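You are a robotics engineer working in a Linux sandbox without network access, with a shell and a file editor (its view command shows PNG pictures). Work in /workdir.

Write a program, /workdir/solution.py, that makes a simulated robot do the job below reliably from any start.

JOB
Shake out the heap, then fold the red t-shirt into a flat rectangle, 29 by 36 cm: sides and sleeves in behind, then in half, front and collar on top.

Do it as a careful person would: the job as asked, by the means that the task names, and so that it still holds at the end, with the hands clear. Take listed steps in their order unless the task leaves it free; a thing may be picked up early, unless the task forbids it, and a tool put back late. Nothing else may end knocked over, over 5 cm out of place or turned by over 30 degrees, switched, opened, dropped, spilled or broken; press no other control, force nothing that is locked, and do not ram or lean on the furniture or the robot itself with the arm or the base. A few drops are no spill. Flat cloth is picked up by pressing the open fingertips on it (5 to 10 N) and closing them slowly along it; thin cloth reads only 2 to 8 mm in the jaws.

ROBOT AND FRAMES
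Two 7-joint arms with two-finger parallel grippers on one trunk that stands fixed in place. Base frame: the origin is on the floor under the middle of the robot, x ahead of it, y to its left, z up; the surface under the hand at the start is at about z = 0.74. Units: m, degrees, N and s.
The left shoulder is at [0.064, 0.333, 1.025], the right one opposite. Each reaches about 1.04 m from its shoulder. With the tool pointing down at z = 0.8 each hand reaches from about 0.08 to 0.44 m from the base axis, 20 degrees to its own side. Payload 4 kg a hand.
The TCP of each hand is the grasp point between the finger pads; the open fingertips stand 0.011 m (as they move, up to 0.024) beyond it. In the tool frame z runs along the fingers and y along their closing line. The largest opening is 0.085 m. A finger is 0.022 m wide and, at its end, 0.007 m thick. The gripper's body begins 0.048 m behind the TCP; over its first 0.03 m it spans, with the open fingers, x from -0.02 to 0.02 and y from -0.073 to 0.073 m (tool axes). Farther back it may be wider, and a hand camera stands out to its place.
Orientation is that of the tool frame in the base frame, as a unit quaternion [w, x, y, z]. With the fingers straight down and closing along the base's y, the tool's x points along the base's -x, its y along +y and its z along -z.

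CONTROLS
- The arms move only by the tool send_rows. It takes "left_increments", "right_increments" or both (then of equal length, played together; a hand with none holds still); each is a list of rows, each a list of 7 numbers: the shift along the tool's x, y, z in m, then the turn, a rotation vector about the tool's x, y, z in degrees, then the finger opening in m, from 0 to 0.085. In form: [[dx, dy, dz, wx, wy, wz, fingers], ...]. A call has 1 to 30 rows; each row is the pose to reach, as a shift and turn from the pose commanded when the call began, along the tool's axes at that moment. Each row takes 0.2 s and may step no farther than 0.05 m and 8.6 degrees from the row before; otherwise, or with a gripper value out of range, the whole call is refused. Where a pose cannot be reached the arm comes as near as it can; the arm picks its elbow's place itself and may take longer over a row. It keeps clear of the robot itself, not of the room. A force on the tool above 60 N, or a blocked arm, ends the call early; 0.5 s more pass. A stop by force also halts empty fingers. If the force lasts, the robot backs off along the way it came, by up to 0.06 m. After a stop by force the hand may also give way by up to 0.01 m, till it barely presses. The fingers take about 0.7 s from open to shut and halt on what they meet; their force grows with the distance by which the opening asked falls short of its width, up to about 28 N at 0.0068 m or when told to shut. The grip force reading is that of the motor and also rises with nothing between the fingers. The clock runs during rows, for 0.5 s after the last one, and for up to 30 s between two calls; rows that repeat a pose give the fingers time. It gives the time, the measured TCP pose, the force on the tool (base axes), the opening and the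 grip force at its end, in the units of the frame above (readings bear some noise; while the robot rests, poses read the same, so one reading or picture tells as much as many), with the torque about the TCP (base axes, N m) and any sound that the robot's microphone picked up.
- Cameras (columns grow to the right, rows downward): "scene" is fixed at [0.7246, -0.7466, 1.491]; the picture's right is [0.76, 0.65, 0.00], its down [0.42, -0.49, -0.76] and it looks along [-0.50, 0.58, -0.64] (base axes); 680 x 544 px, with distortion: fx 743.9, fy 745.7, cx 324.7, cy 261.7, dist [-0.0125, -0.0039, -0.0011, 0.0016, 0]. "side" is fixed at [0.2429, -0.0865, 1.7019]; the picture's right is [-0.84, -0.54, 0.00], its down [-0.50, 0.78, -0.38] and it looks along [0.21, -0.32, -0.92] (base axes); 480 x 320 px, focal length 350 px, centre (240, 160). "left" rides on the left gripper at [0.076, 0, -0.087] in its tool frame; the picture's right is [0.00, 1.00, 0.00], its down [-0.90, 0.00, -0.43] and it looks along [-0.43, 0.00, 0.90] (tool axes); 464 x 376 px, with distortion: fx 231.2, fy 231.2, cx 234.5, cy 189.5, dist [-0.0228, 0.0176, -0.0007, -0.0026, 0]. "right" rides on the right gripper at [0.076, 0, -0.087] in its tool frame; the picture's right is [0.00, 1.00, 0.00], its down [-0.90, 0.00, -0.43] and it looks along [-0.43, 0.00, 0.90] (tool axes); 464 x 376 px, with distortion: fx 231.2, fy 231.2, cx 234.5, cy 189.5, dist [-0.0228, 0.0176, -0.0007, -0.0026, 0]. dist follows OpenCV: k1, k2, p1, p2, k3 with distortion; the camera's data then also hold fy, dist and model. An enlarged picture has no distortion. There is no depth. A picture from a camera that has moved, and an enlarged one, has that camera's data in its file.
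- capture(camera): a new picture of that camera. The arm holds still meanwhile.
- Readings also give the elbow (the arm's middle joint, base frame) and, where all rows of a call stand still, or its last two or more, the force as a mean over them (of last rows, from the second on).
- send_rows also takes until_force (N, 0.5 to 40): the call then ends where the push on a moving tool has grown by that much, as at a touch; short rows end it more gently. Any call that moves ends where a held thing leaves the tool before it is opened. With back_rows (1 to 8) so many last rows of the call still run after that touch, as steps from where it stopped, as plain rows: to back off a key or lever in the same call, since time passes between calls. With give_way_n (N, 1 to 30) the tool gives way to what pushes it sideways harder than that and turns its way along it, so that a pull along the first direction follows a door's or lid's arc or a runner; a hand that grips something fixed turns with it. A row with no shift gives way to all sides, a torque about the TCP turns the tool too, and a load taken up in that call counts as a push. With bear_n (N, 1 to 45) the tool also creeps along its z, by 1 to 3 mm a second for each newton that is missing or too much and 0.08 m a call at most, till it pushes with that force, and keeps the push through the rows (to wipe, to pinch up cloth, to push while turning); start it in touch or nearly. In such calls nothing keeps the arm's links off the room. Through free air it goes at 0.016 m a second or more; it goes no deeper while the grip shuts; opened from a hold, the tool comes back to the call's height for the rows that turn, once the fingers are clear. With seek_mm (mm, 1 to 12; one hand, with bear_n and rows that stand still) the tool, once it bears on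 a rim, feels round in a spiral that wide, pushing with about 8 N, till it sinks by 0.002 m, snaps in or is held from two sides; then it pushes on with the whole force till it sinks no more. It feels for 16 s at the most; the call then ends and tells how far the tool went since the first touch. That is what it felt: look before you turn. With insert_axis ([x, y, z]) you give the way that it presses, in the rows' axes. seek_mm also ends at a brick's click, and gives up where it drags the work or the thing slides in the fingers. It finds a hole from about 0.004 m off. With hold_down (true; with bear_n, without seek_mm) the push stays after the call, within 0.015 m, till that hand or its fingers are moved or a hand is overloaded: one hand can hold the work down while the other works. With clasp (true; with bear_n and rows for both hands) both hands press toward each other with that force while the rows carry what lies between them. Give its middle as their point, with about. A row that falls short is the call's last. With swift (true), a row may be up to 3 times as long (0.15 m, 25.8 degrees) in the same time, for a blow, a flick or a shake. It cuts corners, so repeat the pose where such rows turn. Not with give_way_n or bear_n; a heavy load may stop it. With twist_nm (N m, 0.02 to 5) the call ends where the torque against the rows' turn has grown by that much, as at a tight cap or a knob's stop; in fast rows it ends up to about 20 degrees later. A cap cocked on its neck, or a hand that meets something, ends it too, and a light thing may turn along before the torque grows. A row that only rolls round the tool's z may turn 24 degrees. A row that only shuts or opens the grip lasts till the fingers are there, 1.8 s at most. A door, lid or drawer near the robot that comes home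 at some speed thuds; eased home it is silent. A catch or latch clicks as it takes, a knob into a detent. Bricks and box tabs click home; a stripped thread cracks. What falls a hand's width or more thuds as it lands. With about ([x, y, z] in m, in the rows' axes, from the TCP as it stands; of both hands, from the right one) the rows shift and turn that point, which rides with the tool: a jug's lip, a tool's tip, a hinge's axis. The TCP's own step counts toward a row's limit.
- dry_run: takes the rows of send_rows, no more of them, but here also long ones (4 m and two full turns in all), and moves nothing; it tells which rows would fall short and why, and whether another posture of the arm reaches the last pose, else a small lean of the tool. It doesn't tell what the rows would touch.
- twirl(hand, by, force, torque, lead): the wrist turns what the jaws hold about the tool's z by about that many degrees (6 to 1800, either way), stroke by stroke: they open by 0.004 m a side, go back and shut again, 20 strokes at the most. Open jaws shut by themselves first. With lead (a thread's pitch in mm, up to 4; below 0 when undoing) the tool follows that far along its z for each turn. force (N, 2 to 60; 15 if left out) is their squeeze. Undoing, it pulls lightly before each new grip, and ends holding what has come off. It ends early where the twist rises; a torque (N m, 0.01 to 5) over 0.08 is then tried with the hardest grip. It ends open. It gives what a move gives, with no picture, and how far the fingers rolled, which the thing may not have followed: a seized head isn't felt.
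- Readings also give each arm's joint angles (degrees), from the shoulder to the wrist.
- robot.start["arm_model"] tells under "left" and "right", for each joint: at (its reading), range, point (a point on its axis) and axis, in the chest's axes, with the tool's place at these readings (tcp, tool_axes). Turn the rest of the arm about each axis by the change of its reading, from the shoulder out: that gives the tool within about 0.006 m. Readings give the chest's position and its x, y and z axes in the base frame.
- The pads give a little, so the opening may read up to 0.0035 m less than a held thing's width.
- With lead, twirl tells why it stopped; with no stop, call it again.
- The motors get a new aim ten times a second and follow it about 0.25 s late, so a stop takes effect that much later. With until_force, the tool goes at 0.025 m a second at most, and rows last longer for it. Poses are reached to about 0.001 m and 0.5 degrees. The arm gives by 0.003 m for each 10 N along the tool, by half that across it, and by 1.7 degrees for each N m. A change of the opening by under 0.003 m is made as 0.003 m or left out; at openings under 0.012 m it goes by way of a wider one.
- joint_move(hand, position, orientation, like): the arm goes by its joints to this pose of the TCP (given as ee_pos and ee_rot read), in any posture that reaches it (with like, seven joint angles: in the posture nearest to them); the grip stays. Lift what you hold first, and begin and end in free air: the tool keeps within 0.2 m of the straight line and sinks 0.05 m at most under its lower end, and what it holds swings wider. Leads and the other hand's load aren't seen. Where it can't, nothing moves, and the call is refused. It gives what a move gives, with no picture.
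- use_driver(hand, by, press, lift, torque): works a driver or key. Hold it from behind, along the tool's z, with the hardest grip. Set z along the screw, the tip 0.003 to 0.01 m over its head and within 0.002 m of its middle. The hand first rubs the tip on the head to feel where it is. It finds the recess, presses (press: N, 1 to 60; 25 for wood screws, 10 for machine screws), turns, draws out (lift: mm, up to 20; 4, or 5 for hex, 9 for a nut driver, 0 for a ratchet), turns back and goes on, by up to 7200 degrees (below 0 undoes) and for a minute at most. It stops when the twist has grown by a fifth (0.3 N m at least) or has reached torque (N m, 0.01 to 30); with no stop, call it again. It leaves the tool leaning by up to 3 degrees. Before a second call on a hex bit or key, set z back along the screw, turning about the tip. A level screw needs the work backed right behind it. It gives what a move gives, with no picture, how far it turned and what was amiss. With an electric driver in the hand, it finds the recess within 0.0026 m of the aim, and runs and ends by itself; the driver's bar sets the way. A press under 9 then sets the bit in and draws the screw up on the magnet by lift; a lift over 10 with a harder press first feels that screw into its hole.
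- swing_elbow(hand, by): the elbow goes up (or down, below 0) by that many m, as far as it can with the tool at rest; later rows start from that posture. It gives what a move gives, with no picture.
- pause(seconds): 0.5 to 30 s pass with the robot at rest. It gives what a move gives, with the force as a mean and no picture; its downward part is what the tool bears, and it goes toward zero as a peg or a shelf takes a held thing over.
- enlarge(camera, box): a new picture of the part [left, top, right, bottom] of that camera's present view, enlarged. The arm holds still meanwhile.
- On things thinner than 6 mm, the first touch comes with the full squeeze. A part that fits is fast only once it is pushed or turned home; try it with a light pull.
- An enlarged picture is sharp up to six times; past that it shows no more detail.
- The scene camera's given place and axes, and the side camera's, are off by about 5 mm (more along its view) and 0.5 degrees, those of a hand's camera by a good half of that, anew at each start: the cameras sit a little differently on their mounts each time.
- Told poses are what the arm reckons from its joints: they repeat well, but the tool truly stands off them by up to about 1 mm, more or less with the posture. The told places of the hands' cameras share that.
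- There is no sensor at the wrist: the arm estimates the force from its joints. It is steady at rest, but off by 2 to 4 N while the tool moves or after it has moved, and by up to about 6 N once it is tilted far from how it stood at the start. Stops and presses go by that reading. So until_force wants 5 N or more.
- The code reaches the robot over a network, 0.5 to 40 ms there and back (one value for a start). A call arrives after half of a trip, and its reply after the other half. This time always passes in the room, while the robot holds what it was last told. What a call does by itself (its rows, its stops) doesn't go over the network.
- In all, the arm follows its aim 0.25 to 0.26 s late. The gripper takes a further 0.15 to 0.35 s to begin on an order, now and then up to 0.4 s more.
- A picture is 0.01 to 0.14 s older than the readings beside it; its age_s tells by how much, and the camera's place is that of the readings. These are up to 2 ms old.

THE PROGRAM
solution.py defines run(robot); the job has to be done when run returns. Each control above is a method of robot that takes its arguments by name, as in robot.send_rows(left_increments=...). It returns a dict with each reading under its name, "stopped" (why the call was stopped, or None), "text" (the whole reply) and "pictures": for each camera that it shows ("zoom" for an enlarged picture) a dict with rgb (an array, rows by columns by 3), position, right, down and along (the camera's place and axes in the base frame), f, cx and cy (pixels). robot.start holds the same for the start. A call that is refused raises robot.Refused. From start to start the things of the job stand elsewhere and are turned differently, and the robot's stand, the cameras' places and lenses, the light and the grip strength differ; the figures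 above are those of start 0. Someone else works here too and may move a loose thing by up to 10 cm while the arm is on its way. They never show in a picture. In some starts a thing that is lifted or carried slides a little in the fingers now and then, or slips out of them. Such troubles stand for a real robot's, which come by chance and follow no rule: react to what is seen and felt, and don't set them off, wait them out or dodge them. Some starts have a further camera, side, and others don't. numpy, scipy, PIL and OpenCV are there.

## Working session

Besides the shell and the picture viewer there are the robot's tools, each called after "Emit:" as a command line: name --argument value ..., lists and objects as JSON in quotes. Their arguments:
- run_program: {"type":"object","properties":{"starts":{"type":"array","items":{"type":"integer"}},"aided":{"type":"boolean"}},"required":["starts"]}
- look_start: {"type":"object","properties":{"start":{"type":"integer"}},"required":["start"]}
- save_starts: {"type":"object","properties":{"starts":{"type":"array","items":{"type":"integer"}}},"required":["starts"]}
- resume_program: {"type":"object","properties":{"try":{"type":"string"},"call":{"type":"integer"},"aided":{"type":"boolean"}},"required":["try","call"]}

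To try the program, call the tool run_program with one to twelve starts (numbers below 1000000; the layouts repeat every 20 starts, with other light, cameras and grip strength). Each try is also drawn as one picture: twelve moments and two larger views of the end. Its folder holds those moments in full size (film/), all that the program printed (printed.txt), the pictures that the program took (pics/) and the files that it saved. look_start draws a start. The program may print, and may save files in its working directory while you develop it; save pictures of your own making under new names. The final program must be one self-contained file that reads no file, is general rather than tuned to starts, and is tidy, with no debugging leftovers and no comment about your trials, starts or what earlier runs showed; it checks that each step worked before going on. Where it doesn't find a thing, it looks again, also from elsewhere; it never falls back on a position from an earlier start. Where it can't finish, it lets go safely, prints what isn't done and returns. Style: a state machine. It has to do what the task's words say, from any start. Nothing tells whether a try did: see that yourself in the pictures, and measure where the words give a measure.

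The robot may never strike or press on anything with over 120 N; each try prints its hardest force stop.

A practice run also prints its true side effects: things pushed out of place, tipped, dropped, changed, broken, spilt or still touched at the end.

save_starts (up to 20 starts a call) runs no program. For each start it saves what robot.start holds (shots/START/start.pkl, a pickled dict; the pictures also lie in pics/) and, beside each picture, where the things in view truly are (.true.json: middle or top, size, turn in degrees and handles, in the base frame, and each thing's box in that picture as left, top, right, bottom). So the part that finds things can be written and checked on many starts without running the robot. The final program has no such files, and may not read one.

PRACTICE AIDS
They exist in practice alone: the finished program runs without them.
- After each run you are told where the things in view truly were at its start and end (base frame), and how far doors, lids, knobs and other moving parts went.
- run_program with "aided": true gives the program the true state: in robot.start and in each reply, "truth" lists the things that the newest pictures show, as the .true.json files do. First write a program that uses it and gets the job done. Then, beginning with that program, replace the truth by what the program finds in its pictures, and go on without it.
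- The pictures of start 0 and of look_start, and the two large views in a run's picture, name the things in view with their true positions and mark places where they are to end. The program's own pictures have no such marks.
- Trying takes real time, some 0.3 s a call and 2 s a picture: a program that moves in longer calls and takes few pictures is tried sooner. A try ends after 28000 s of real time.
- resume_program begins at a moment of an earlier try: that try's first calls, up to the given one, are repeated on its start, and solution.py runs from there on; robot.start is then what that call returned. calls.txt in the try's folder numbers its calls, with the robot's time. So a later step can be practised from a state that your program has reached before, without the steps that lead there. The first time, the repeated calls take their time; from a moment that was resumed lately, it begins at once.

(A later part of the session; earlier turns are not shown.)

```bash
cd /workdir; ls; ls dev; wc -l dev/core.py solution.py; cat dev/core.py
```

```text
dev
pics
runs
shots
solution.py
start0
view
close.py
core.py
core_008.py
core_010.py
core_015.py
dbg.py
e1.py
e2.py
e3.py
e4.py
e5.py
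e6.py
fake.py
kin.py
lib0.py
lib1.py
lib2.py
rec.py
sheet.py
sum.sh
t1.py
t2.py
t3.py
t4.py
t5.py
tops.py
x1.py
x2.py
x3.py
x4.py
  835 dev/core.py
  914 solution.py
 1749 total
"""Shake out the heaped red t-shirt, spread it and fold it to 29 by 36 cm.

Points on the table are complex numbers x + iy in the base frame. Points on the shirt are
complex too: the real part runs towards the collar, the imaginary part across the chest.
"""
from collections import namedtuple

import cv2
import numpy as np
from scipy.ndimage import gaussian_filter1d
from scipy.spatial.transform import Rotation

HANDS = ("left", "right")
SIDE = {"left": 1, "right": -1}
OTHER = {"left": "right", "right": "left"}
SHOULDER = {hand: 0.06 + 0.33j * SIDE[hand] for hand in HANDS}
SHOULDER_Z, UPPER_ARM, FOREARM, HAND_LENGTH = 1.025, 0.421, 0.314, 0.31
TABLE_Z = 0.74
MID_Y = -0.02
SHELF_X, SHELF_Z, MAST_GAP = 0.6, 1.18, 0.22
WORKSPACE = [0.2, -0.85, TABLE_Z + 0.015], [0.94, 0.75, 1.7]
WIDE, PINCH, SHUT = 0.085, 0.045, 0.0
FINGERTIP = 0.0215
LEANS = (np.arange(-96, 97, 3)[:, None] + 1j * np.arange(-96, 97, 3)).ravel()
TIME_LIMIT = 1800

FOLDED_WIDTH, FOLDED_LENGTH = 0.29, 0.36
STRIP_WIDTH = FOLDED_WIDTH - 0.01
HALF_OUTLINE = np.array([-0.018, -0.016 + 0.03j, -0.010 + 0.056j, 0.076j, -0.016 + 0.091j,
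                         -0.070 + 0.2j, -0.172 + 0.36j, -0.285 + 0.275j, -0.27 + 0.228j,
                         -0.66 + 0.223j, -0.66])
SEAM, HEM_CORNER = HALF_OUTLINE[[5, 9]]
HEM_LENGTH = 2 * HEM_CORNER.imag

CELL, MAP_CORNER, MAP_SHAPE = 0.002, 1.06 + 0.66j, (480, 860)
MAP = MAP_CORNER - CELL * (np.arange(MAP_SHAPE[0])[:, None] + 1j * np.arange(MAP_SHAPE[1]))
STEP = 0.004

Goal = namedtuple("Goal", "position rotation opening", defaults=(None, None, None))


# ---------------------------------------------------------------- geometry

def unit(z):
    return z / abs(z)


def dot(a, b):
    return (a * np.conj(b)).real


def xyz(point, z):
    return np.array([point.real, point.imag, z])


def flat(position):
    return position[0] + 1j * position[1]


def mirror(point, origin, direction):
    return origin + direction * np.conj((point - origin) / direction)


def resample(points):
    arc = np.r_[0, np.cumsum(abs(np.diff(points)))]
    at = np.arange(0, arc[-1], STEP)
    return np.interp(at, arc, points.real) + 1j * np.interp(at, arc, points.imag)


def tool(heading, lean=0j):
    """Fingers down with the camera towards heading, then tipped by lean (degrees) its way."""
    upright = Rotation.from_euler("xz", [np.pi, np.angle(heading)])
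    return Rotation.from_rotvec([lean.imag, -lean.real, 0], degrees=True) * upright


def outward(hand, point):
    return unit(point - SHOULDER[hand])


def easy_lean(hand, position, wanted=0j, level=None):
    """The lean nearest to the wanted one that suits the arm and keeps the wrist off shelf and mast.

    A lean along the direction level is avoided as far as can be.
    """
    tilt, way = np.radians(abs(LEANS)), np.angle(LEANS)
    fingers = np.c_[np.sin(tilt) * np.cos(way), np.sin(tilt) * np.sin(way), -np.cos(tilt)]
    wrist = position - HAND_LENGTH * fingers
    arm = wrist - xyz(SHOULDER[hand], SHOULDER_Z)
    reach = np.linalg.norm(arm, axis=1)
    arm /= reach[:, None]
    sag = xyz(outward(hand, flat(position)), -1)
    sag = sag - (arm @ sag)[:, None] * arm
    sag /= np.linalg.norm(sag, axis=1)[:, None]
    inner = np.arccos(np.clip((FOREARM**2 + reach**2 - UPPER_ARM**2) / (2 * FOREARM * reach), -1, 1))
    bend = np.cos(inner) * (arm * fingers).sum(1) + np.sin(inner) * (sag * fingers).sum(1)
    strains = (reach - 0.71, 0.29 - reach, (np.cos(np.radians(102)) - bend) / 5,
               np.minimum(wrist[:, 0] - SHELF_X, wrist[:, 2] - SHELF_Z), MAST_GAP - abs(flat(wrist.T)))
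    cost = abs(LEANS - wanted) ** 2 + 1e6 * np.maximum(strains, 0).sum(0)
    if level is not None:
        cost += 8 * dot(LEANS, level) ** 2
    return LEANS[np.argmin(cost)]


def easy_goal(hand, point, z, heading, lean=0j, opening=None):
    position = xyz(point, z)
    return Goal(position, tool(heading, easy_lean(hand, position, lean)), opening)


def free_goal(hand, point, z, pitch=0, opening=None):
    """A pose with the wrist at ease, the fingers pitched away from the shoulder."""
    heading = outward(hand, point)
    return easy_goal(hand, point, z, heading, pitch * heading, opening)


# ---------------------------------------------------------------- seeing

def project(picture, points):
    rays = points - picture["position"]
    depth = np.maximum(rays @ picture["along"], 1e-3)
    x, y = rays @ picture["right"] / depth, rays @ picture["down"] / depth
    k1, k2, p1, p2, _ = picture.get("dist", [0] * 5)
    r = np.minimum(x * x + y * y, 4)
    scale = 1 + k1 * r + k2 * r * r
    u = x * scale + 2 * p1 * x * y + p2 * (r + 2 * x * x)
    v = y * scale + p1 * (r + 2 * y * y) + 2 * p2 * x * y
    return ((u * picture["f"] + picture["cx"]).astype(np.float32),
            (v * picture.get("fy", picture["f"]) + picture["cy"]).astype(np.float32))


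def past_fingers(picture):
    """The pixels of a hand camera that its own open fingers leave free."""
    free = np.ones(picture["rgb"].shape[:2], np.uint8)
    finger = np.array([[70, 25], [112, 25], [150, 80], [250, 100], [250, 200], [0, 200],
                       [0, 125], [92, 125], [70, 70]])
    for side in (1, -1):
        cv2.fillPoly(free, [(finger * [side, 1] + [picture["cx"], picture["cy"]]).astype(np.int32)], 0)
    return free


def top_view(pictures, z):
    """The pictures laid on the plane at height z, each where it looks down most steeply."""
    points = np.dstack([MAP.real, MAP.imag, np.full(MAP_SHAPE, z)])
    image, best = np.zeros(MAP_SHAPE + (3,), np.uint8), np.zeros(MAP_SHAPE)
    for picture in pictures:
        u, v = project(picture, points)
        rays = points - picture["position"]
        steep = -rays[..., 2] / np.linalg.norm(rays, axis=2)
        steep *= cv2.remap(past_fingers(picture), u, v, cv2.INTER_NEAREST) * (rays @ picture["along"] > 0.05)
        better = steep > best
        image[better] = cv2.remap(picture["rgb"], u, v, cv2.INTER_CUBIC)[better]
        best[better] = steep[better]
    return image


def redness(image):
    colour = cv2.GaussianBlur(image.astype(np.float32), (0, 0), 0.8)
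    return (colour[..., 0] - 2 * colour[..., 1] + colour[..., 2]) / (colour.sum(2) + 25)


class View:
    """The red cloth as seen from above."""

    def __init__(self, pictures, z=TABLE_Z + 0.008):
        self.image = top_view(pictures, z)
        red = cv2.morphologyEx((redness(self.image) > 0.14).astype(np.uint8), cv2.MORPH_OPEN, np.ones((3, 3)))
        contours, _ = cv2.findContours(red, cv2.RETR_EXTERNAL, cv2.CHAIN_APPROX_NONE)
        self.area = 0.0
        if not contours:
            return
        contour = max(contours, key=cv2.contourArea)
        self.mask = cv2.fillPoly(np.zeros_like(red), [contour], 1) > 0
        self.cloth = MAP[self.mask]
        self.area = len(self.cloth) * CELL**2
        self.print = MAP[(cv2.erode(self.mask.astype(np.uint8), np.ones((9, 9))) > 0) & (red == 0)]
        edge = MAP[contour[:, 0, 1], contour[:, 0, 0]]
        if (edge.conj() * np.roll(edge, -1)).imag.sum() < 0:
            edge = edge[::-1]
        edge = gaussian_filter1d(edge, 1.5, mode="wrap")
        self.edge = resample(np.r_[edge, edge[0]])

    def farthest(self, point):
        return self.edge[np.argmax(abs(self.edge - point))]

    def extreme(self, direction):
        return self.edge[np.argmax(dot(self.edge, direction))]

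    def nearest(self, point):
        return self.edge[np.argmin(abs(self.edge - point))]

    def inward(self, tip):
        return unit(self.cloth[abs(self.cloth - tip) < 0.05].mean() - tip)

    def rectangle(self):
        """The short and the long side of the smallest rectangle round the cloth."""
        return sorted(cv2.minAreaRect(np.c_[self.edge.real, self.edge.imag].astype(np.float32))[1])

    def shows_print(self, chest):
        return np.sum(abs(self.print - chest) < 0.15) > 60

    def match(self, before, after):
        """For each edge point taken as the middle of the neck: the misfit, turn and origin.

        The shirt's outline is compared for the lengths before and after that point, and gentle
        bending counts for little.
        """
        steps = np.arange(-round(before / STEP), round(after / STEP) + 1)
        shape = resample(HALF_OUTLINE)[abs(steps)]
        shape = shape.real + 1j * np.sign(steps) * shape.imag
        pieces = self.edge[(np.arange(len(self.edge))[:, None] + steps) % len(self.edge)]
        middles = pieces.mean(1)
        pieces, centred = pieces - middles[:, None], shape - shape.mean()
        turns = unit(pieces @ centred.conj())
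        errors = ((pieces / turns[:, None] - centred) / unit(np.gradient(shape))).imag
        bends = np.linalg.qr(np.vander(np.linspace(-1, 1, len(steps)), 4))[0]
        misfits = np.sqrt(((errors - 0.75 * errors @ bends @ bends.T) ** 2).mean(1))
        return misfits, turns, middles - turns * shape.mean()

    def is_square(self, corner):
        """Whether the outline makes a clean right angle at this edge point."""
        index, steps = np.argmin(abs(self.edge - corner)), np.arange(10, 36)
        before, after = (self.edge[(index + way * steps) % len(self.edge)].mean() - corner for way in (-1, 1))
        return 72 < np.degrees(np.angle(before / after)) < 106


class Shirt:
    """The shirt's parts in a view, found from its collar with both shoulders or with one sleeve."""

    def __init__(self, view):
        self.view = view
        both, turns, origins = view.match(0.18, 0.18)
        misfits = np.min([both / 0.0036, view.match(0.1, 0.46)[0] / 0.0058, view.match(0.46, 0.1)[0] / 0.0058], 0)
        self.neck = int(np.argmin(misfits))
        self.misfit, self.up, self.origin = misfits[self.neck], turns[self.neck], origins[self.neck]
        self.found = self.misfit < 1
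        self.near = 1 if (1j * self.up).real < 0 else -1
        self.face_up = view.shows_print(self.place(-0.17))

    def place(self, point, side=1):
        return self.origin + self.up * (point.real + 1j * side * point.imag)

    def own(self, point):
        return (point - self.origin) / self.up

    def shoulder(self, across, side):
        """The point of the top edge that lies so far from the shirt's middle line."""
        edge = self.view.edge[(self.neck + side * np.arange(80)) % len(self.view.edge)]
        return edge[np.argmin(abs(side * self.own(edge).imag - across))]

    def seam(self):
        return self.shoulder(SEAM.imag, self.near)

    def hem_corner(self):
        return self.view.extreme(self.up * (-1 + 1j * self.near))

    def lies_across(self):
        """Whether the shirt lies spread across the table, one whole side towards the robot."""
        return (self.view.area > 0.235 and abs(self.up.imag) > 0.9
                and 0.5 < abs(self.hem_corner() - self.seam()) < 0.68)

    def ready_to_fold(self):
        corner = self.hem_corner()
        return (self.face_up and self.view.area > 0.28 and self.view.is_square(corner)
                and abs(corner - self.seam()) > 0.54 and self.near * self.own(corner).imag > 0.1)


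class Strip:
    """A shirt whose far side is folded in, measured from that fold."""

    def __init__(self, view, up):
        self.view = view
        middle = view.cloth.mean()
        far = view.edge[(view.edge.real > middle.real) & (abs(view.edge.imag - middle.imag) < 0.22)]
        slope, offset = np.polyfit(far.imag, far.real, 1)
        self.waviness = np.std(far.real - slope * far.imag)
        self.origin = offset + (slope + 1j) * middle.imag
        self.up, self.across = unit(slope + 1j) * np.sign(up.imag), unit(-1 + 1j * slope)
        self.edge = self.own(view.edge)
        self.top, self.length = self.edge.real.max(), np.ptp(self.edge.real)

    def own(self, point):
        return dot(point - self.origin, self.up) + 1j * dot(point - self.origin, self.across)

    def place(self, point):
        return self.origin + point.real * self.up + point.imag * self.across

    def is_straight(self):
        return self.waviness < 0.008 and 0.62 < self.length < 0.72

    def widths(self):
        """The width at nine places, from the shoulders down to the hem."""
        stations = self.top - np.linspace(0.15, 0.95, 9) * self.length
        return np.array([self.edge.imag[abs(self.edge.real - station) < 0.015].max() for station in stations])

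    def top_edge(self, across):
        return self.edge.real[abs(self.edge.imag - across) < 0.01].max() + 1j * across


# ---------------------------------------------------------------- moving

class Arms:
    """Both arms, moved through goals in the base frame."""

    def __init__(self, robot):
        self.robot, self.reading = robot, robot.start
        self.opening = {hand: WIDE if self.gap(hand) > 0.02 else SHUT for hand in HANDS}

    def call(self, control, **arguments):
        reply = getattr(self.robot, control)(**arguments)
        if "left_ee_pos" in reply:
            self.reading = reply
        return reply

    def position(self, hand):
        return np.array(self.reading[hand + "_ee_pos"])

    def point(self, hand):
        return flat(self.position(hand))

    def rotation(self, hand):
        return Rotation.from_quat(np.roll(self.reading[hand + "_ee_rot"], -1))

    def lean(self, hand):
        fingers = self.rotation(hand).apply([0, 0, 1])
        return np.degrees(np.arccos(np.clip(-fingers[2], -1, 1))) * np.exp(1j * np.angle(flat(fingers)))

    def heading(self, hand):
        return flat((tool(1, 0j) * tool(1, self.lean(hand)).inv() * self.rotation(hand)).apply([1, 0, 0]))

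    def gap(self, hand):
        return self.reading[hand + "_opening"]

    def holding(self, hands=HANDS):
        return all(0.0008 < self.gap(hand) < 0.03 for hand in hands)

    def span(self):
        return np.linalg.norm(self.position("left") - self.position("right"))

    def shifted(self, hand, shift=0j, rise=0.0, opening=None):
        return Goal(self.position(hand) + xyz(shift, rise), None, opening)

    def picture(self, camera):
        return self.call("capture", camera=camera)["pictures"][camera]

    def rows(self, legs, step, turn):
        """For each row, the number of its leg and each hand's full goal."""
        now = {hand: Goal(self.position(hand), self.rotation(hand), self.opening[hand])
               for hand in HANDS if any(hand in leg for leg in legs)}
        rows = []
        for number, leg in enumerate(legs):
            goals = {hand: Goal(*(old if new is None else new for old, new in zip(now[hand], leg.get(hand, Goal()))))
                     for hand in now}
            goals = {hand: goal._replace(position=np.clip(goal.position, *WORKSPACE)) for hand, goal in goals.items()}
            shifts = {hand: goals[hand].position - now[hand].position for hand in now}
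< truncated lines 395-571 >
...e), 1.2, 20),
                            other: park_goal(other)},
                           {hand: free_goal(hand, 0.45 - 0.16j * side, 1.64, 90)}, pace=2)
        if not (lifted and arms.holding([hand]) and self.shake([hand])):
            return None
        watch = 0.33 + 1j * (start + 0.15 * side)
        heading = np.sqrt(outward(other, watch))
        arrived = arms.move({hand: free_goal(hand, 0.47 + 1j * start, 1.53, 90)},
                            {hand: free_goal(hand, 0.47 + 1j * (start + 0.3 * side), 1.33, 55)},
                            {hand: free_goal(hand, 0.47 + 1j * end, TABLE_Z + 0.06),
                             other: Goal(xyz(watch, 1.3), tool(heading, 30 * heading))}, pace=2)
        return View([arms.picture(other)]) if arrived and arms.holding([hand]) else None

    def shake_and_lay(self, drop, far, stretch=0.0, middle=MID_Y):
        """Lift the shirt with both hands, shake it and lay it down away from the robot.

        It hangs down by drop and its held edge ends at x = far. The hands first go apart by
        stretch, or until the cloth is tight.
        """
        arms = self.arms
        line = arms.point("left") - arms.point("right")
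        headings = {hand: 1j if dot(arms.heading(hand), line) > 0 else -1j for hand in HANDS}
        span, top = arms.span(), TABLE_Z + drop + 0.12

        def both(x, z, pitch):
            return {hand: easy_goal(hand, x + 1j * (middle + SIDE[hand] * span / 2), z, headings[hand], pitch)
                    for hand in HANDS}

        arms.move({hand: arms.shifted(hand, rise=0.05) for hand in HANDS}, both(0.5, 1.0, 10), pace=2)
        if not arms.holding():
            return False
        for hand in HANDS:
            arms.settle_elbow(hand)
        if not (arms.move(both(0.47, top, 60), pace=2) and arms.holding()):
            return False
        if stretch > 0:
            slack = arms.move({hand: arms.shifted(hand, 0.5j * SIDE[hand] * stretch) for hand in HANDS}, until_force=5)
            span = arms.span()
            if not slack:
                span -= 0.02
                arms.move(both(0.47, top, 60), pace=2)
        if not (arms.holding() and self.shake(HANDS)):
            return False
        back = far - drop - 0.005
        arrived = arms.move({**both(back, TABLE_Z + drop + 0.05, 55), "rows": 6}, both(back, TABLE_Z + drop + 0.04, 55),
                            {**both(back + 0.05, TABLE_Z + drop - 0.03, 50), "rows": 2},
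                            both((back + far) / 2, TABLE_Z + drop * 0.54, 25), both(far, TABLE_Z + 0.04, 0), pace=2)
        if not (arrived and arms.holding()):
            return False
        self.release()
        return True

    def carry_over(self, targets, arch, height, wipe):
        """Carry what both hands pinch to the targets and leave it there, raised by height.

        Each hand's way is arched by the share arch of its length.
        """
        arms, legs = self.arms, []
        for angle in np.linspace(0, np.pi, 9)[1:]:
            leg, part = {}, (1 - np.cos(angle)) / 2
            for hand in HANDS:
                way = targets[hand] - arms.point(hand)
                z = TABLE_Z + 0.026 + part * height + arch * abs(way) * np.sin(angle)
                leg[hand] = easy_goal(hand, arms.point(hand) + part * way, z, arms.heading(hand),
                                      (1 - part) * arms.lean(hand))
            legs.append(leg)
        if not (arms.move(*legs) and arms.holding()):
            return False
        self.release(wipe=wipe)
        return True

    def put_down(self):
        """Lay whatever is held on the table and let go."""
        arms = self.arms
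        hands = [hand for hand in HANDS if arms.holding([hand])]
        if hands and max(arms.position(hand)[2] for hand in hands) > TABLE_Z + 0.12:
            width = min(arms.span(), 0.5) / 2 * (len(hands) - 1)
            goals = {hand: park_goal(hand) for hand in HANDS}
            goals.update({hand: free_goal(hand, 0.58 + 1j * SIDE[hand] * width, TABLE_Z + 0.08) for hand in hands})
            arms.move(goals, pace=2)
        self.release()


# ---------------------------------------------------------------- the job

class Job:
    """The state machine: each state acts, checks and returns the next state."""

    def __init__(self, robot):
        self.hands = Handling(robot)
        self.arms = self.hands.arms
        self.view = self.shirt = self.holder = self.seam = self.up = None
        self.heaps = self.passes = self.surveys = self.misses = 0
        self.report = "Not done: the shirt could not be spread and folded."

    def late(self):
        return self.arms.reading["t"] > TIME_LIMIT

    def begin(self):
        for hand in HANDS:
            self.arms.joint_move(hand, look_goal(hand))
        return self.survey

    def survey(self):
        """Look at the shirt and choose the step that brings it nearer to lying flat, front up."""
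        self.view = self.hands.look()
        self.surveys += 1
        if self.view.area < 0.01:
            return self.search
        if self.view.area < 0.1 or self.surveys > 8:
            return self.pick_up
        shirt = self.shirt = Shirt(self.view)
        if self.view.area < 0.15 or not shirt.found:
            return self.lay_by_hem if self.surveys == 1 else self.pick_up
        if not shirt.lies_across():
            return self.lay_by_shoulders
        return self.fold_first_side if shirt.ready_to_fold() else self.turn_over

    def search(self):
        for shift in (-0.35j, 0.25j, 0.12, -0.1):
            self.view = self.hands.look(shift=shift)
            if self.view.area >= 0.01:
                return self.pick_up
        self.report = "Not done: the shirt is nowhere to be seen, so it is not folded."
        return self.give_up

    def retry(self, state):
        """After a pinch that caught nothing: let go and try again, or start afresh."""
        self.hands.put_down()
        self.misses += 1
        return state if self.misses % 3 else self.start_afresh

    def recover(self):
        """After a carry that went wrong: go on from the hand that still holds, if only one does."""
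        self.passes = 0
        holders = [hand for hand in HANDS if self.arms.holding([hand])]
        if len(holders) == 1 and not self.late() and holders[0] != self.holder:
            self.holder = holders[0]
            return self.shake_out
        self.hands.put_down()
        return self.survey

    def start_afresh(self):
        self.surveys = np.inf
        return self.survey

    def pick_up(self):
        """Pinch a tip of the shirt: a near one if it is laid out, else one after another."""
        if self.late():
            return self.give_up
        self.heaps += 1
        self.passes = 0
        laid_out = self.view.area > 0.1 and self.heaps % 5
        tip = self.view.extreme(-1 + 0.6j * (-1) ** self.heaps if laid_out else np.exp(2.4j * self.heaps))
        if not 0.24 < tip.real < 0.8:
            tip = self.view.nearest(0.5 + 0.3j * (-1) ** self.heaps + 1j * self.view.cloth.mean().imag)
        self.holder = "left" if tip.imag > -0.2 else "right"
        return self.shake_out if self.hands.pinch_tip(self.holder, self.view, tip) else self.retry(self.start_afresh)

    def shake_out(self):
        """Shake the shirt from one hand and pass on to its far end, until two opposite tips are held."""
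        holder, other = self.holder, OTHER[self.holder]
        view = self.hands.shake_and_trail(holder)
        if view is None or view.area < 0.02:
            return self.recover
        held = self.arms.point(holder)
        tip = view.farthest(held)
        self.passes += 1
        opposite = abs(tip - held) > (0.705 if self.passes == 1 else 0.665) or self.passes == 5
        if not opposite and self.passes in (2, 3):
            tip = view.extreme(unit(tip - held) * np.exp(0.9j * SIDE[holder]))
        if not self.hands.pinch_tip(other, view, tip):
            return self.retry(self.start_afresh)
        if opposite:
            return self.lay_by_tips
        self.hands.release([holder])
        self.holder = other
        return self.shake_out

    def lay_by_tips(self):
        """Lay the shirt doubled between two opposite tips, which brings its shoulders to light."""
        self.holder, self.surveys = None, 0
        return self.survey if self.hands.shake_and_lay(0.48, 0.75, 0.79 - self.arms.span()) else self.recover

    def lay_by_hem(self):
        """Where the doubled shirt shows its hem instead of its shoulders, lay it out by that."""
        view = self.view
        tip = view.extreme(-1)
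        end = min((view.extreme(1j), view.extreme(-1j)), key=lambda point: abs(abs(point - tip) - HEM_LENGTH))
        middle = (tip + end) / 2
        if abs(abs(end - tip) - HEM_LENGTH) > 0.07 or abs(view.nearest(middle) - middle) > 0.03:
            return self.pick_up
        if not self.hands.pinch_pair(share_out(*(point + 0.025 * view.inward(point) for point in (tip, end)))):
            return self.retry(self.start_afresh)
        return self.survey if self.hands.shake_and_lay(0.62, 0.86, 0.02) else self.recover

    def lay_by_shoulders(self):
        """Hang the shirt by its shoulders and lay it down, which opens the hem."""
        shirt = self.shirt
        if not self.hands.pinch_pair(share_out(*(shirt.shoulder(0.19, side) - 0.022 * shirt.up for side in (1, -1)))):
            return self.retry(self.survey)
        if not self.hands.shake_and_lay(0.6, 0.85, middle=0.1):
            return self.recover
        self.seam = self.arms.point("right")
        return self.lay_by_side

    def lay_by_side(self):
        """Hang the shirt by its right edge and lay it across the table, front up, which opens a sleeve."""
        view = self.view = self.hands.look()
        if view.area < 0.18:
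            return self.survey
        corner, seam = view.extreme(-1 - 1j), view.nearest(self.seam + 0.02)
        if not 0.48 < abs(seam - corner) < 0.68:
            return self.start_afresh
        return self.hold_and_lay(seam, corner, "left" if view.shows_print(view.cloth.mean() + 0.13) else "right")

    def turn_over(self):
        shirt = self.shirt
        return self.hold_and_lay(shirt.seam(), shirt.hem_corner(), "left" if shirt.up.imag > 0 else "right")

    def hold_and_lay(self, seam, corner, seam_hand):
        if not self.hands.pinch_pair({seam_hand: seam + 0.022 * unit(corner - seam),
                                      OTHER[seam_hand]: corner + 0.025 * self.view.inward(corner)}):
            return self.retry(self.survey)
        return self.survey if self.hands.shake_and_lay(0.58, 0.84, 0.03) else self.recover

    def fold_first_side(self):
        """Turn the shirt face down by its fold line, so that this side falls in behind."""
        shirt, side = self.shirt, self.shirt.near
        top = shirt.shoulder(FOLDED_WIDTH / 2, side)
        hem = self.view.nearest(shirt.hem_corner() - 1j * side * shirt.up * (HEM_CORNER.imag - FOLDED_WIDTH / 2))
        along = unit(hem - top)
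        self.up = 1j * np.sign(shirt.up.imag)
        if not self.hands.pinch_pair(share_out(top + 0.022 * along, hem - 0.032 * along)):
            return self.retry(self.survey)
        laid = self.hands.shake_and_lay(0.5, 0.735, 0.025, middle=0.0)
        return self.fold_second_side if laid else self.recover

    def fold_second_side(self):
        """Fold the near side and its sleeve over onto the back."""
        view = self.view = self.hands.look()
        if view.area < 0.23:
            return self.survey
        strip = Strip(view, self.up)
        corner, cuff = view.extreme(strip.across - strip.up), view.extreme(strip.across + 0.3 * strip.up)
        if not (strip.is_straight() and abs(strip.widths()[4:-1] - 0.37).max() < 0.03
                and abs(strip.own(corner).imag - 0.37) < 0.04 and strip.own(cuff).imag > 0.45):
            return self.survey
        points = share_out(cuff + 0.025 * view.inward(cuff), corner + 0.025 * view.inward(corner))
        line = strip.place(1j * STRIP_WIDTH)
        targets = {hand: mirror(point, line, strip.up) + 0.025 * strip.across for hand, point in points.items()}
        headings = {hand: strip.up * easy_heading(hand, [(points[hand], strip.up), (targets[hand], strip.up)])
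                    for hand in HANDS}
        if not self.hands.pinch(points, headings):
            return self.retry(self.fold_second_side)
        folded = self.hands.carry_over(targets, 0.36, 0.016, -0.04 * strip.across)
        return self.fold_in_half if folded else self.recover

    def fold_in_half(self):
        """Carry the shoulders over onto the hem, which brings front and collar on top."""
        view = self.view = self.hands.look(TABLE_Z + 0.012)
        if view.area < 0.15:
            return self.start_afresh
        strip = Strip(view, self.up)
        widths = strip.widths()
        if not (strip.is_straight() and abs(widths[:4] - STRIP_WIDTH).max() < 0.025
                and 0.235 < widths.min() and widths.max() < STRIP_WIDTH + 0.03):
            return self.start_afresh
        sides = dict(zip(HANDS, (-1, 1) if strip.up.imag > 0 else (1, -1)))
        points = {hand: strip.place(strip.top_edge(widths[0] / 2 + self.GRIP * side) - self.INSET)
                  for hand, side in sides.items()}
        line = strip.place(strip.top - FOLDED_LENGTH + 0j)
        targets = {hand: mirror(point, line, strip.across) + 0.033 * strip.up for hand, point in points.items()}
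        slopes = {hand: unit(0.5 * side * strip.up - strip.across) for hand, side in sides.items()}
        if not self.hands.pinch(points, slopes, {hand: (18 + 6 * side) * slopes[hand] for hand, side in sides.items()}):
            return self.retry(self.fold_in_half)
        return self.inspect if self.hands.carry_over(targets, 0.2, self.HEIGHT, -0.06 * strip.up) else self.recover

    def inspect(self):
        """Measure the folded shirt; begin again unless it is a full rectangle of the right size, front up."""
        view = self.view = self.hands.look(TABLE_Z + 0.02)
        if view.area < 0.05:
            return self.start_afresh
        width, length = view.rectangle()
        if (max(abs(width - FOLDED_WIDTH), abs(length - FOLDED_LENGTH)) > 0.022
                or view.area < 0.87 * width * length or not view.shows_print(view.cloth.mean())):
            return self.start_afresh
        self.report = f"The shirt is shaken out and folded to {100 * width:.1f} by {100 * length:.1f} cm."
        return None

    def give_up(self):
        self.hands.put_down()
        self.hands.withdraw()
        return None


def run(robot):
    job = Job(robot)
    state, refusals = job.begin, 0
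    while state and refusals < 8:
        try:
            state = state()
        except robot.Refused:
            refusals += 1
            state = job.recover if refusals < 6 else job.give_up
    print(job.report)
```

```bash
cd /workdir; cat dev/dbg.py dev/x1.py; cat dev/sum.sh dev/tops.py dev/close.py dev/t3.py
```

```text
# ================================================================ DEV ONLY
import os, sys, time, pickle
np.set_printoptions(precision=3, suppress=True)
_LOG = open('log.txt', 'w') if 'runs' in os.getcwd() else sys.stdout
_print = print
def print(*a, **k): _print(*a, file=_LOG, flush=True)
START = int(''.join(c for c in os.getcwd().split('start')[-1].split('_')[0] if c.isdigit()) or 0) if 'start' in os.getcwd() else 0
class D: n = 0; calls = 0; state = ''; views = 0; last = None; arms = None; job = None
def cell(p): q = (MAP_CORNER - p) / CELL; return int(round(q.imag)), int(round(q.real))
def truth():
    t = [t for t in D.arms.reading.get('truth', []) if 'own_corners' in t]
    return t[0] if t else None
_call = Arms.call
def call(self, control, **a):
    D.arms = self; t = self.reading['t']; w = time.time(); D.calls += 1
    try: r = _call(self, control, **a)
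    except Exception as e: print('REFUSED', control, e); raise
    who = [sys._getframe(2).f_code.co_name]
    if control in ('send_rows', 'joint_move', 'swing_elbow'):
        hs = [h for h in HANDS if h + '_increments' in a or a.get('hand') == h]; L = self.reading
        print(f"#{D.calls} {who[0]}/{control[:2]}{len(a.get(hs[0]+'_increments', []))} {L['t']-t:.1f}s r{time.time()-w:.0f} t{L['t']}", *[f"|{h[0]} {np.round(L[h+'_ee_pos'],3)} F{np.round(L[h+'_force']).astype(int).tolist()} o{L[h+'_opening']*1000:.1f} q{np.round(L[h+'_joint angles']).astype(int).tolist()}".replace(', ', ',') for h in hs])
        if r['stopped']: print('   STOP', r['stopped'][:110])
        for l in r['text'].split('\n'):
            if 'short' in l or 'sound' in l: print('   TEXT', l[:300])
    elif control == 'dry_run':
        if 'short' in r['text']: print('   DRY', r['text'][:200])
    elif control in ('capture', 'enlarge'):
        D.n += 1; p = r['pictures'][a['camera'] if control == 'capture' else 'zoom']
        pickle.dump(dict(pic=p, rep={k: v for k, v in r.items() if k != 'pictures'}), open(f"snap_{D.n:03d}_{a['camera']}_{D.state if control == 'capture' else 'zoom'}.pkl", 'wb'))
    return r
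Arms.call = call
def save_top():
    cv2.imwrite(D.name, D.last)
_view = View.__init__
def view(self, *a, **k):
    _view(self, *a, **k)
    if D.arms is None: return
    im = self.image[..., ::-1].copy(); t = truth(); D.views += 1
    if t:
        for n, c in zip('HhSsN', t['own_corners'] + [t['neck']]):
            u, v = cell(c[0] + 1j * c[1]); cv2.circle(im, (u, v), 2, (255, 255, 0), -1); cv2.putText(im, n, (u + 4, v), 0, 0.5, (255, 255, 0), 1)
        print('   TRUTH', t['own_corners'], 'neck', t['neck'], 'open', t['lies_open'], 'top', t['top_z'])
    D.last = im; D.name = f'top_{D.views:02d}_{D.state}.jpg'; save_top()
    if self.area > 0:
        rect = cv2.minAreaRect(np.c_[self.edge.real, self.edge.imag].astype(np.float32))
        s = Shirt(self)
        print(f'   VIEW {D.views} call {D.calls} area {self.area:.3f} rect {np.round(sorted(rect[1]),3)} fill {self.area/rect[1][0]/rect[1][1]:.2f} collar {s.misfit:.2f} up {np.degrees(np.angle(s.up)):.0f} face {s.face_up} hem {s.lies_across()}')
View.__init__ = view
_pinch = Handling.pinch
def pinch(self, points, headings, *a, **k):
    if D.last is not None:
        for h, p in points.items():
            cv2.line(D.last, cell(p - 0.011 * headings[h]), cell(p + 0.011 * headings[h]), (0, 255, 0), 2); cv2.putText(D.last, h[0], cell(p + 0.02), 0, 0.5, (0, 255, 0), 1)
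        save_top()
    return _pinch(self, points, headings, *a, **k)
Handling.pinch = pinch
def drive(job, state, limit=14, tmax=330):
    t0 = job.arms.reading['t']; D.job = job
    for _ in range(limit):
        D.state = state.__name__; print('STATE', D.state)
        state = state()
        if not state or (job.arms.reading['t'] - t0 > tmax and not state.__name__.startswith(('fold', 'insp'))): break
def closeups(job):
    if job.arms.miss({h: look_goal(h) for h in HANDS}) > 0.05: return
    for h in HANDS:
        p = job.arms.picture(h); c = job.view.cloth.mean(); u, v = project(p, xyz(c, 0.76)[None]); u, v = int(u[0]), int(v[0])
        r = job.arms.call('enlarge', camera=h, box=[max(0, u - 100), max(0, v - 81), min(464, u + 100), min(376, v + 81)])
        cv2.imwrite(f'end_{h}.jpg', r['pictures']['zoom']['rgb'][..., ::-1])
    cv2.imwrite('end_scene.jpg', job.arms.picture('scene')['rgb'][..., ::-1])
_strip = Strip.__init__
def strip(self, *a):
    _strip(self, *a)
    print(f'   STRIP wav {self.waviness*1000:.1f} len {self.length:.3f} widths', self.widths())
Strip.__init__ = strip
def run(robot):
    job = Job(robot); Job.GRIP, Job.INSET, Job.HEIGHT = ((0.104, 0.014, 0.025), (0.116, 0.012, 0.025), (0.108, 0.016, 0.05))[START % 3]
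    drive(job, job.begin, 80, 270); print(job.report); closeups(job)
#!/bin/bash
for d in /workdir/runs/$1_*; do echo "== $(basename $d)"; awk '/^STATE/{printf "%s%s", (n++?" > ":""), $2} /^#/{t=$5; c=$1; w=$2} /VIEW/&&!/area 0.0|area 0.1[0-3]/{printf " [v%s a%s c%s %s%s]", $2,$6,$(NF-6),($(NF-2)=="True"?"F":""),($NF=="True"?"H":"")} /left the tool/{printf " !SLIP(%s %s %s)", c,w,$6} /limit at|blocked/{printf " !FORCE(%s %s)",c,w} /TEXT.*short/{printf " !short(%s %s)",c,w} /REFUSED/{printf " !REFUSED"} END{print "",t}' $d/log.txt | sed 's/shake_out/rope/g; s/lay_by_//g; s/survey/sv/g'; done
import sys, glob, cv2, numpy as np, re
pre=sys.argv[1]; w=int(sys.argv[2]); pat=sys.argv[3] if len(sys.argv)>3 else ''; sel=sys.argv[4:] 
ds=sorted(glob.glob(f'/workdir/runs/{pre}_*'),key=lambda d:d)
if sel: ds=[d for d in ds if d.split('start')[-1] in sel]
per=2000//w; rows=[]
for d in ds:
    r=[]
    for f in sorted(glob.glob(d+'/top_*.jpg')):
        if not re.search(pat,f.split('/')[-1]): continue
        im=cv2.imread(f)[20:460,90:600]; im=cv2.resize(im,(w,int(w*440/510)),interpolation=cv2.INTER_AREA)
        cv2.putText(im,d.split('/')[-1].replace('start','')+' '+f.split('/')[-1][4:-4],(3,14),0,0.45,(255,255,255),1,cv2.LINE_AA); r.append(im)
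    if r: rows.append(r)
n=max(map(len,rows))
if 2*n<=per:
    k=per//n; rows=[r+[np.zeros_like(r[0])]*(n-len(r)) for r in rows]; rows=[sum(rows[i:i+k],[]) for i in range(0,len(rows),k)]
rows=[r[i:i+per] for r in rows for i in range(0,len(r),per)]; n=max(map(len,rows))
cv2.imwrite('/workdir/view/a.jpg',np.vstack([np.hstack(r+[np.zeros_like(r[0])]*(n-len(r))) for r in rows]))
import sys,glob,cv2,numpy as np
rows=[]
for d in sum([sorted(glob.glob(f'/workdir/runs/{p}*')) for p in sys.argv[1:]],[]):
    fs=glob.glob(d+'/top_*inspect.jpg')
    if not fs or not glob.glob(d+'/end_left.jpg'): continue
    im=cv2.imread(sorted(fs)[-1]); f=im.astype(int); red=(f[...,2]-2*f[...,1]+f[...,0])>0.14*(f.sum(2)+25); ys,xs=np.nonzero(red); cy,cx=int(np.median(ys)),int(np.median(xs))
    a=cv2.resize(cv2.getRectSubPix(im,(240,195),(cx,cy)),(480,390),interpolation=cv2.INTER_CUBIC); cv2.putText(a,d.split('/')[-1],(3,16),0,0.6,(255,255,255),1,cv2.LINE_AA)
    rows.append(np.hstack([a]+[cv2.resize(cv2.imread(f'{d}/end_{n}.jpg'),(480,390),interpolation=cv2.INTER_AREA) for n in('left','right','scene')]))
cv2.imwrite('/workdir/view/a.jpg',np.vstack(rows))
import sys,pickle,glob,os; sys.path.insert(0,'/workdir/dev')
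import numpy as np, cv2
from core import *
def views(pat):
    for d in sorted(glob.glob(pat)):
        for f in sorted(glob.glob(d+'/snap_*_left_*.pkl')):
            n=int(f.split('snap_')[1][:3]); tag=f.split('_left_')[1][:-4]
            g=d+f'/snap_{n+1:03d}_right_{tag}.pkl'
            if tag in('zoom','rope','shake_out') or not os.path.exists(g): continue
            yield d.split('/')[-1].replace('start','')+f' {n} '+tag,[pickle.load(open(x,'rb')) for x in (f,g)]
def load(pats):
    out=[]
    for p in pats:
        for name,(a,b) in views(f'/workdir/runs/{p}_start*'):
            v=View([a['pic'],b['pic']]); tr=[t for t in b['rep'].get('truth',[]) if 'own_corners' in t]
            if v.area>0.13: 
                v.jpg=cv2.imencode('.jpg',v.image[...,::-1])[1]; del v.image
                out.append((name,v,tr[0] if tr else None))
    return out
if __name__=='__main__':
    pickle.dump(load(sys.argv[2:]),open(sys.argv[1],'wb'))
```

```bash
cd /workdir; sed -n 392,575p dev/core.py
```

```text
            last = dict(rows)
            legs = [last[later] for later in range(number + (not arrived), len(legs))]
        return False

    def joint_move(self, hand, goal):
        try:
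            self.call("joint_move", hand=hand, position=goal.position.tolist(),
                      orientation=np.roll(goal.rotation.as_quat(), 1).tolist(),
                      like=[0, -5, -25, 55, 12, 104, -22])
        except self.robot.Refused:
            return False
        return True

    def settle_elbow(self, hand):
        """Raise an elbow that has swung out sideways, which would wind the arm up."""
        if abs(self.reading[hand + "_joint angles"][2]) > 35:
            try:
                self.call("swing_elbow", hand=hand, by=0.3)
            except self.robot.Refused:
                pass

    def wound_up(self, hand):
        return (np.abs(self.reading[hand + "_joint angles"][::2]) > [100, 60, 100, 100]).any()


def look_goal(hand, shift=0j):
    heading = np.exp(-0.14j * SIDE[hand])
    return Goal(xyz(0.36 + 1j * (MID_Y + 0.16 * SIDE[hand]) + shift, 1.38), tool(heading, 30 * heading), WIDE)


def park_goal(hand):
    return free_goal(hand, 0.25 + 0.68j * SIDE[hand], 1.2, 20, WIDE)


def easy_heading(hand, stations):
    """Which way the camera should face, +1 or -1 along the ridge, at (point, ridge) stations."""
    def worst_roll(sign):
        rolls = np.unwrap([np.angle(sign * ridge / outward(hand, point)) for point, ridge in stations])
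        return np.abs(rolls).max()
    return min((1, -1), key=worst_roll)


def share_out(first, second):
    """Two points, given to the hands so that the arms do not cross."""
    def cost(left, right):
        a, b = SHOULDER["left"], SHOULDER["right"]
        crossed = (((b - a) / (left - a)).imag * ((right - a) / (left - a)).imag < 0
                   and ((a - b) / (right - b)).imag * ((left - b) / (right - b)).imag < 0)
        return crossed + abs(left - a) ** 2 + abs(right - b) ** 2
    return dict(zip(HANDS, min((first, second), (second, first), key=lambda pair: cost(*pair))))


def halfway_goal(hand, position):
    """A low place between the position and the look pose, in front of the shelf."""
    return xyz((flat(position) + flat(look_goal(hand).position)) / 2, max(position[2], TABLE_Z + 0.17))


class Handling:
    """What the hands do with cloth."""

    def __init__(self, robot):
        self.arms = Arms(robot)

    def withdraw(self, shift=0j):
        """Bring the empty hands up over the table, their cameras looking down on it."""
        arms = self.arms
        goals = {hand: look_goal(hand, shift) for hand in HANDS}
        back = {hand: Goal(halfway_goal(hand, arms.position(hand))) for hand in HANDS}
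        if not arms.move(back, goals, pace=2):
            for hand in HANDS:
                if arms.point(hand).real > SHELF_X:
                    arms.move({hand: Goal(halfway_goal(hand, arms.position(hand)))})
        for hand in HANDS:
            if arms.wound_up(hand) or arms.miss({hand: goals[hand]}) > 0.03:
                arms.joint_move(hand, goals[hand])

    def look(self, z=TABLE_Z + 0.008, shift=0j):
        self.withdraw(shift)
        return View([self.arms.picture(hand) for hand in HANDS], z)

    def pinch(self, points, headings, leans=None):
        """Press the open fingertips on the cloth and close them: a ridge along the heading."""
        arms, via, above, down = self.arms, {}, {}, {}
        far = any(point.real > SHELF_X for point in points.values())
        for hand, point in points.items():
            lean = easy_lean(hand, xyz(point, TABLE_Z + 0.05), leans[hand] if leans else 0j, 1j * headings[hand])
            rotation = tool(headings[hand], lean)
            position = xyz(point, TABLE_Z + 0.009) - rotation.apply([0, 0, FINGERTIP])
            via[hand] = Goal(halfway_goal(hand, position), rotation, PINCH)
            above[hand] = Goal(position + [0, 0, 0.06 if far else 0.12], rotation, PINCH)
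            down[hand] = Goal(position)
        for hand in HANDS:
            if hand not in points and not arms.holding([hand]):
                via[hand] = above[hand] = park_goal(hand)
        if not arms.move(*[via] * far, above, {**down, "rows": 3}, pace=2):
            return False
        arms.move({**{hand: Goal() for hand in points}, "rows": 3},
                  {hand: Goal(opening=SHUT) for hand in points}, bear_n=7)
        if any(arms.gap(hand) > 0.014 for hand in points):
            arms.move({hand: Goal(opening=SHUT) for hand in points})
        return arms.holding(points)

    def pinch_tip(self, hand, view, tip):
        inward = view.inward(tip)
        heading = inward * easy_heading(hand, [(tip, inward)])
        return self.pinch({hand: tip + 0.02 * inward}, {hand: heading})

    def pinch_pair(self, points):
        """Pinch a point with each hand, the ridges in line."""
        ridge = unit(points["left"] - points["right"])
        return self.pinch(points, {hand: ridge * easy_heading(hand, [(points[hand], ridge), (0.5 + 0.28j * SIDE[hand], 1j)])
                                   for hand in HANDS})

    def release(self, hands=HANDS, wipe=0j):
        """Let go, stroke the pinched edge flat along wipe and lift the fingers off."""
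        arms = self.arms
        arms.move({hand: Goal(opening=0.035) for hand in hands})
        legs = [{hand: easy_goal(hand, arms.point(hand) + part * wipe, arms.position(hand)[2] + rise,
                                 arms.heading(hand), arms.lean(hand)) for hand in hands}
                for part, rise in ((1, 0), (1.2, 0.06))]
        arms.move({**legs[0], "rows": 2}, legs[1])

    def shake(self, hands):
        arms, high, low = self.arms, {}, {}
        for hand in hands:
            position, rotation = arms.position(hand), arms.rotation(hand)
            fingers = rotation.apply([0, 0, 1])
            axis = np.cross(fingers, [0, 0, -1])
            flick = Rotation.from_rotvec(20 * axis / np.linalg.norm(axis), degrees=True)
            high[hand] = Goal(position, rotation)
            low[hand] = Goal(position + HAND_LENGTH * (flick.apply(fingers) - fingers), flick * rotation)
        arms.move(*[low, high] * 3, pace=3)
        return arms.holding(hands)

    def shake_and_trail(self, hand):
        """Hang the shirt from one hand, shake it and trail it along the table; the view of it."""
        arms, side, other = self.arms, SIDE[hand], OTHER[hand]
        start, end = (-0.40, 0.43) if hand == "left" else (0.28, -0.60)
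        lifted = arms.move({hand: free_goal(hand, 0.47 + 1j * (arms.point(hand).imag / 2 - 0.05 * side), 1.2, 20),
                            other: park_goal(other)},
                           {hand: free_goal(hand, 0.45 - 0.16j * side, 1.64, 90)}, pace=2)
        if not (lifted and arms.holding([hand]) and self.shake([hand])):
            return None
        watch = 0.33 + 1j * (start + 0.15 * side)
        heading = np.sqrt(outward(other, watch))
        arrived = arms.move({hand: free_goal(hand, 0.47 + 1j * start, 1.53, 90)},
                            {hand: free_goal(hand, 0.47 + 1j * (start + 0.3 * side), 1.33, 55)},
                            {hand: free_goal(hand, 0.47 + 1j * end, TABLE_Z + 0.06),
                             other: Goal(xyz(watch, 1.3), tool(heading, 30 * heading))}, pace=2)
        return View([arms.picture(other)]) if arrived and arms.holding([hand]) else None

    def shake_and_lay(self, drop, far, stretch=0.0, middle=MID_Y):
        """Lift the shirt with both hands, shake it and lay it down away from the robot.

        It hangs down by drop and its held edge ends at x = far. The hands first go apart by
        stretch, or until the cloth is tight.
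        """
        arms = self.arms
        line = arms.point("left") - arms.point("right")
        headings = {hand: 1j if dot(arms.heading(hand), line) > 0 else -1j for hand in HANDS}
        span, top = arms.span(), TABLE_Z + drop + 0.12

        def both(x, z, pitch):
            return {hand: easy_goal(hand, x + 1j * (middle + SIDE[hand] * span / 2), z, headings[hand], pitch)
                    for hand in HANDS}

        arms.move({hand: arms.shifted(hand, rise=0.05) for hand in HANDS}, both(0.5, 1.0, 10), pace=2)
        if not arms.holding():
            return False
        for hand in HANDS:
            arms.settle_elbow(hand)
        if not (arms.move(both(0.47, top, 60), pace=2) and arms.holding()):
            return False
        if stretch > 0:
            slack = arms.move({hand: arms.shifted(hand, 0.5j * SIDE[hand] * stretch) for hand in HANDS}, until_force=5)
            span = arms.span()
            if not slack:
                span -= 0.02
                arms.move(both(0.47, top, 60), pace=2)
        if not (arms.holding() and self.shake(HANDS)):
            return False
        back = far - drop - 0.005
        arrived = arms.move({**both(back, TABLE_Z + drop + 0.05, 55), "rows": 6}, both(back, TABLE_Z + drop + 0.04, 55),
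                            {**both(back + 0.05, TABLE_Z + drop - 0.03, 50), "rows": 2},
```

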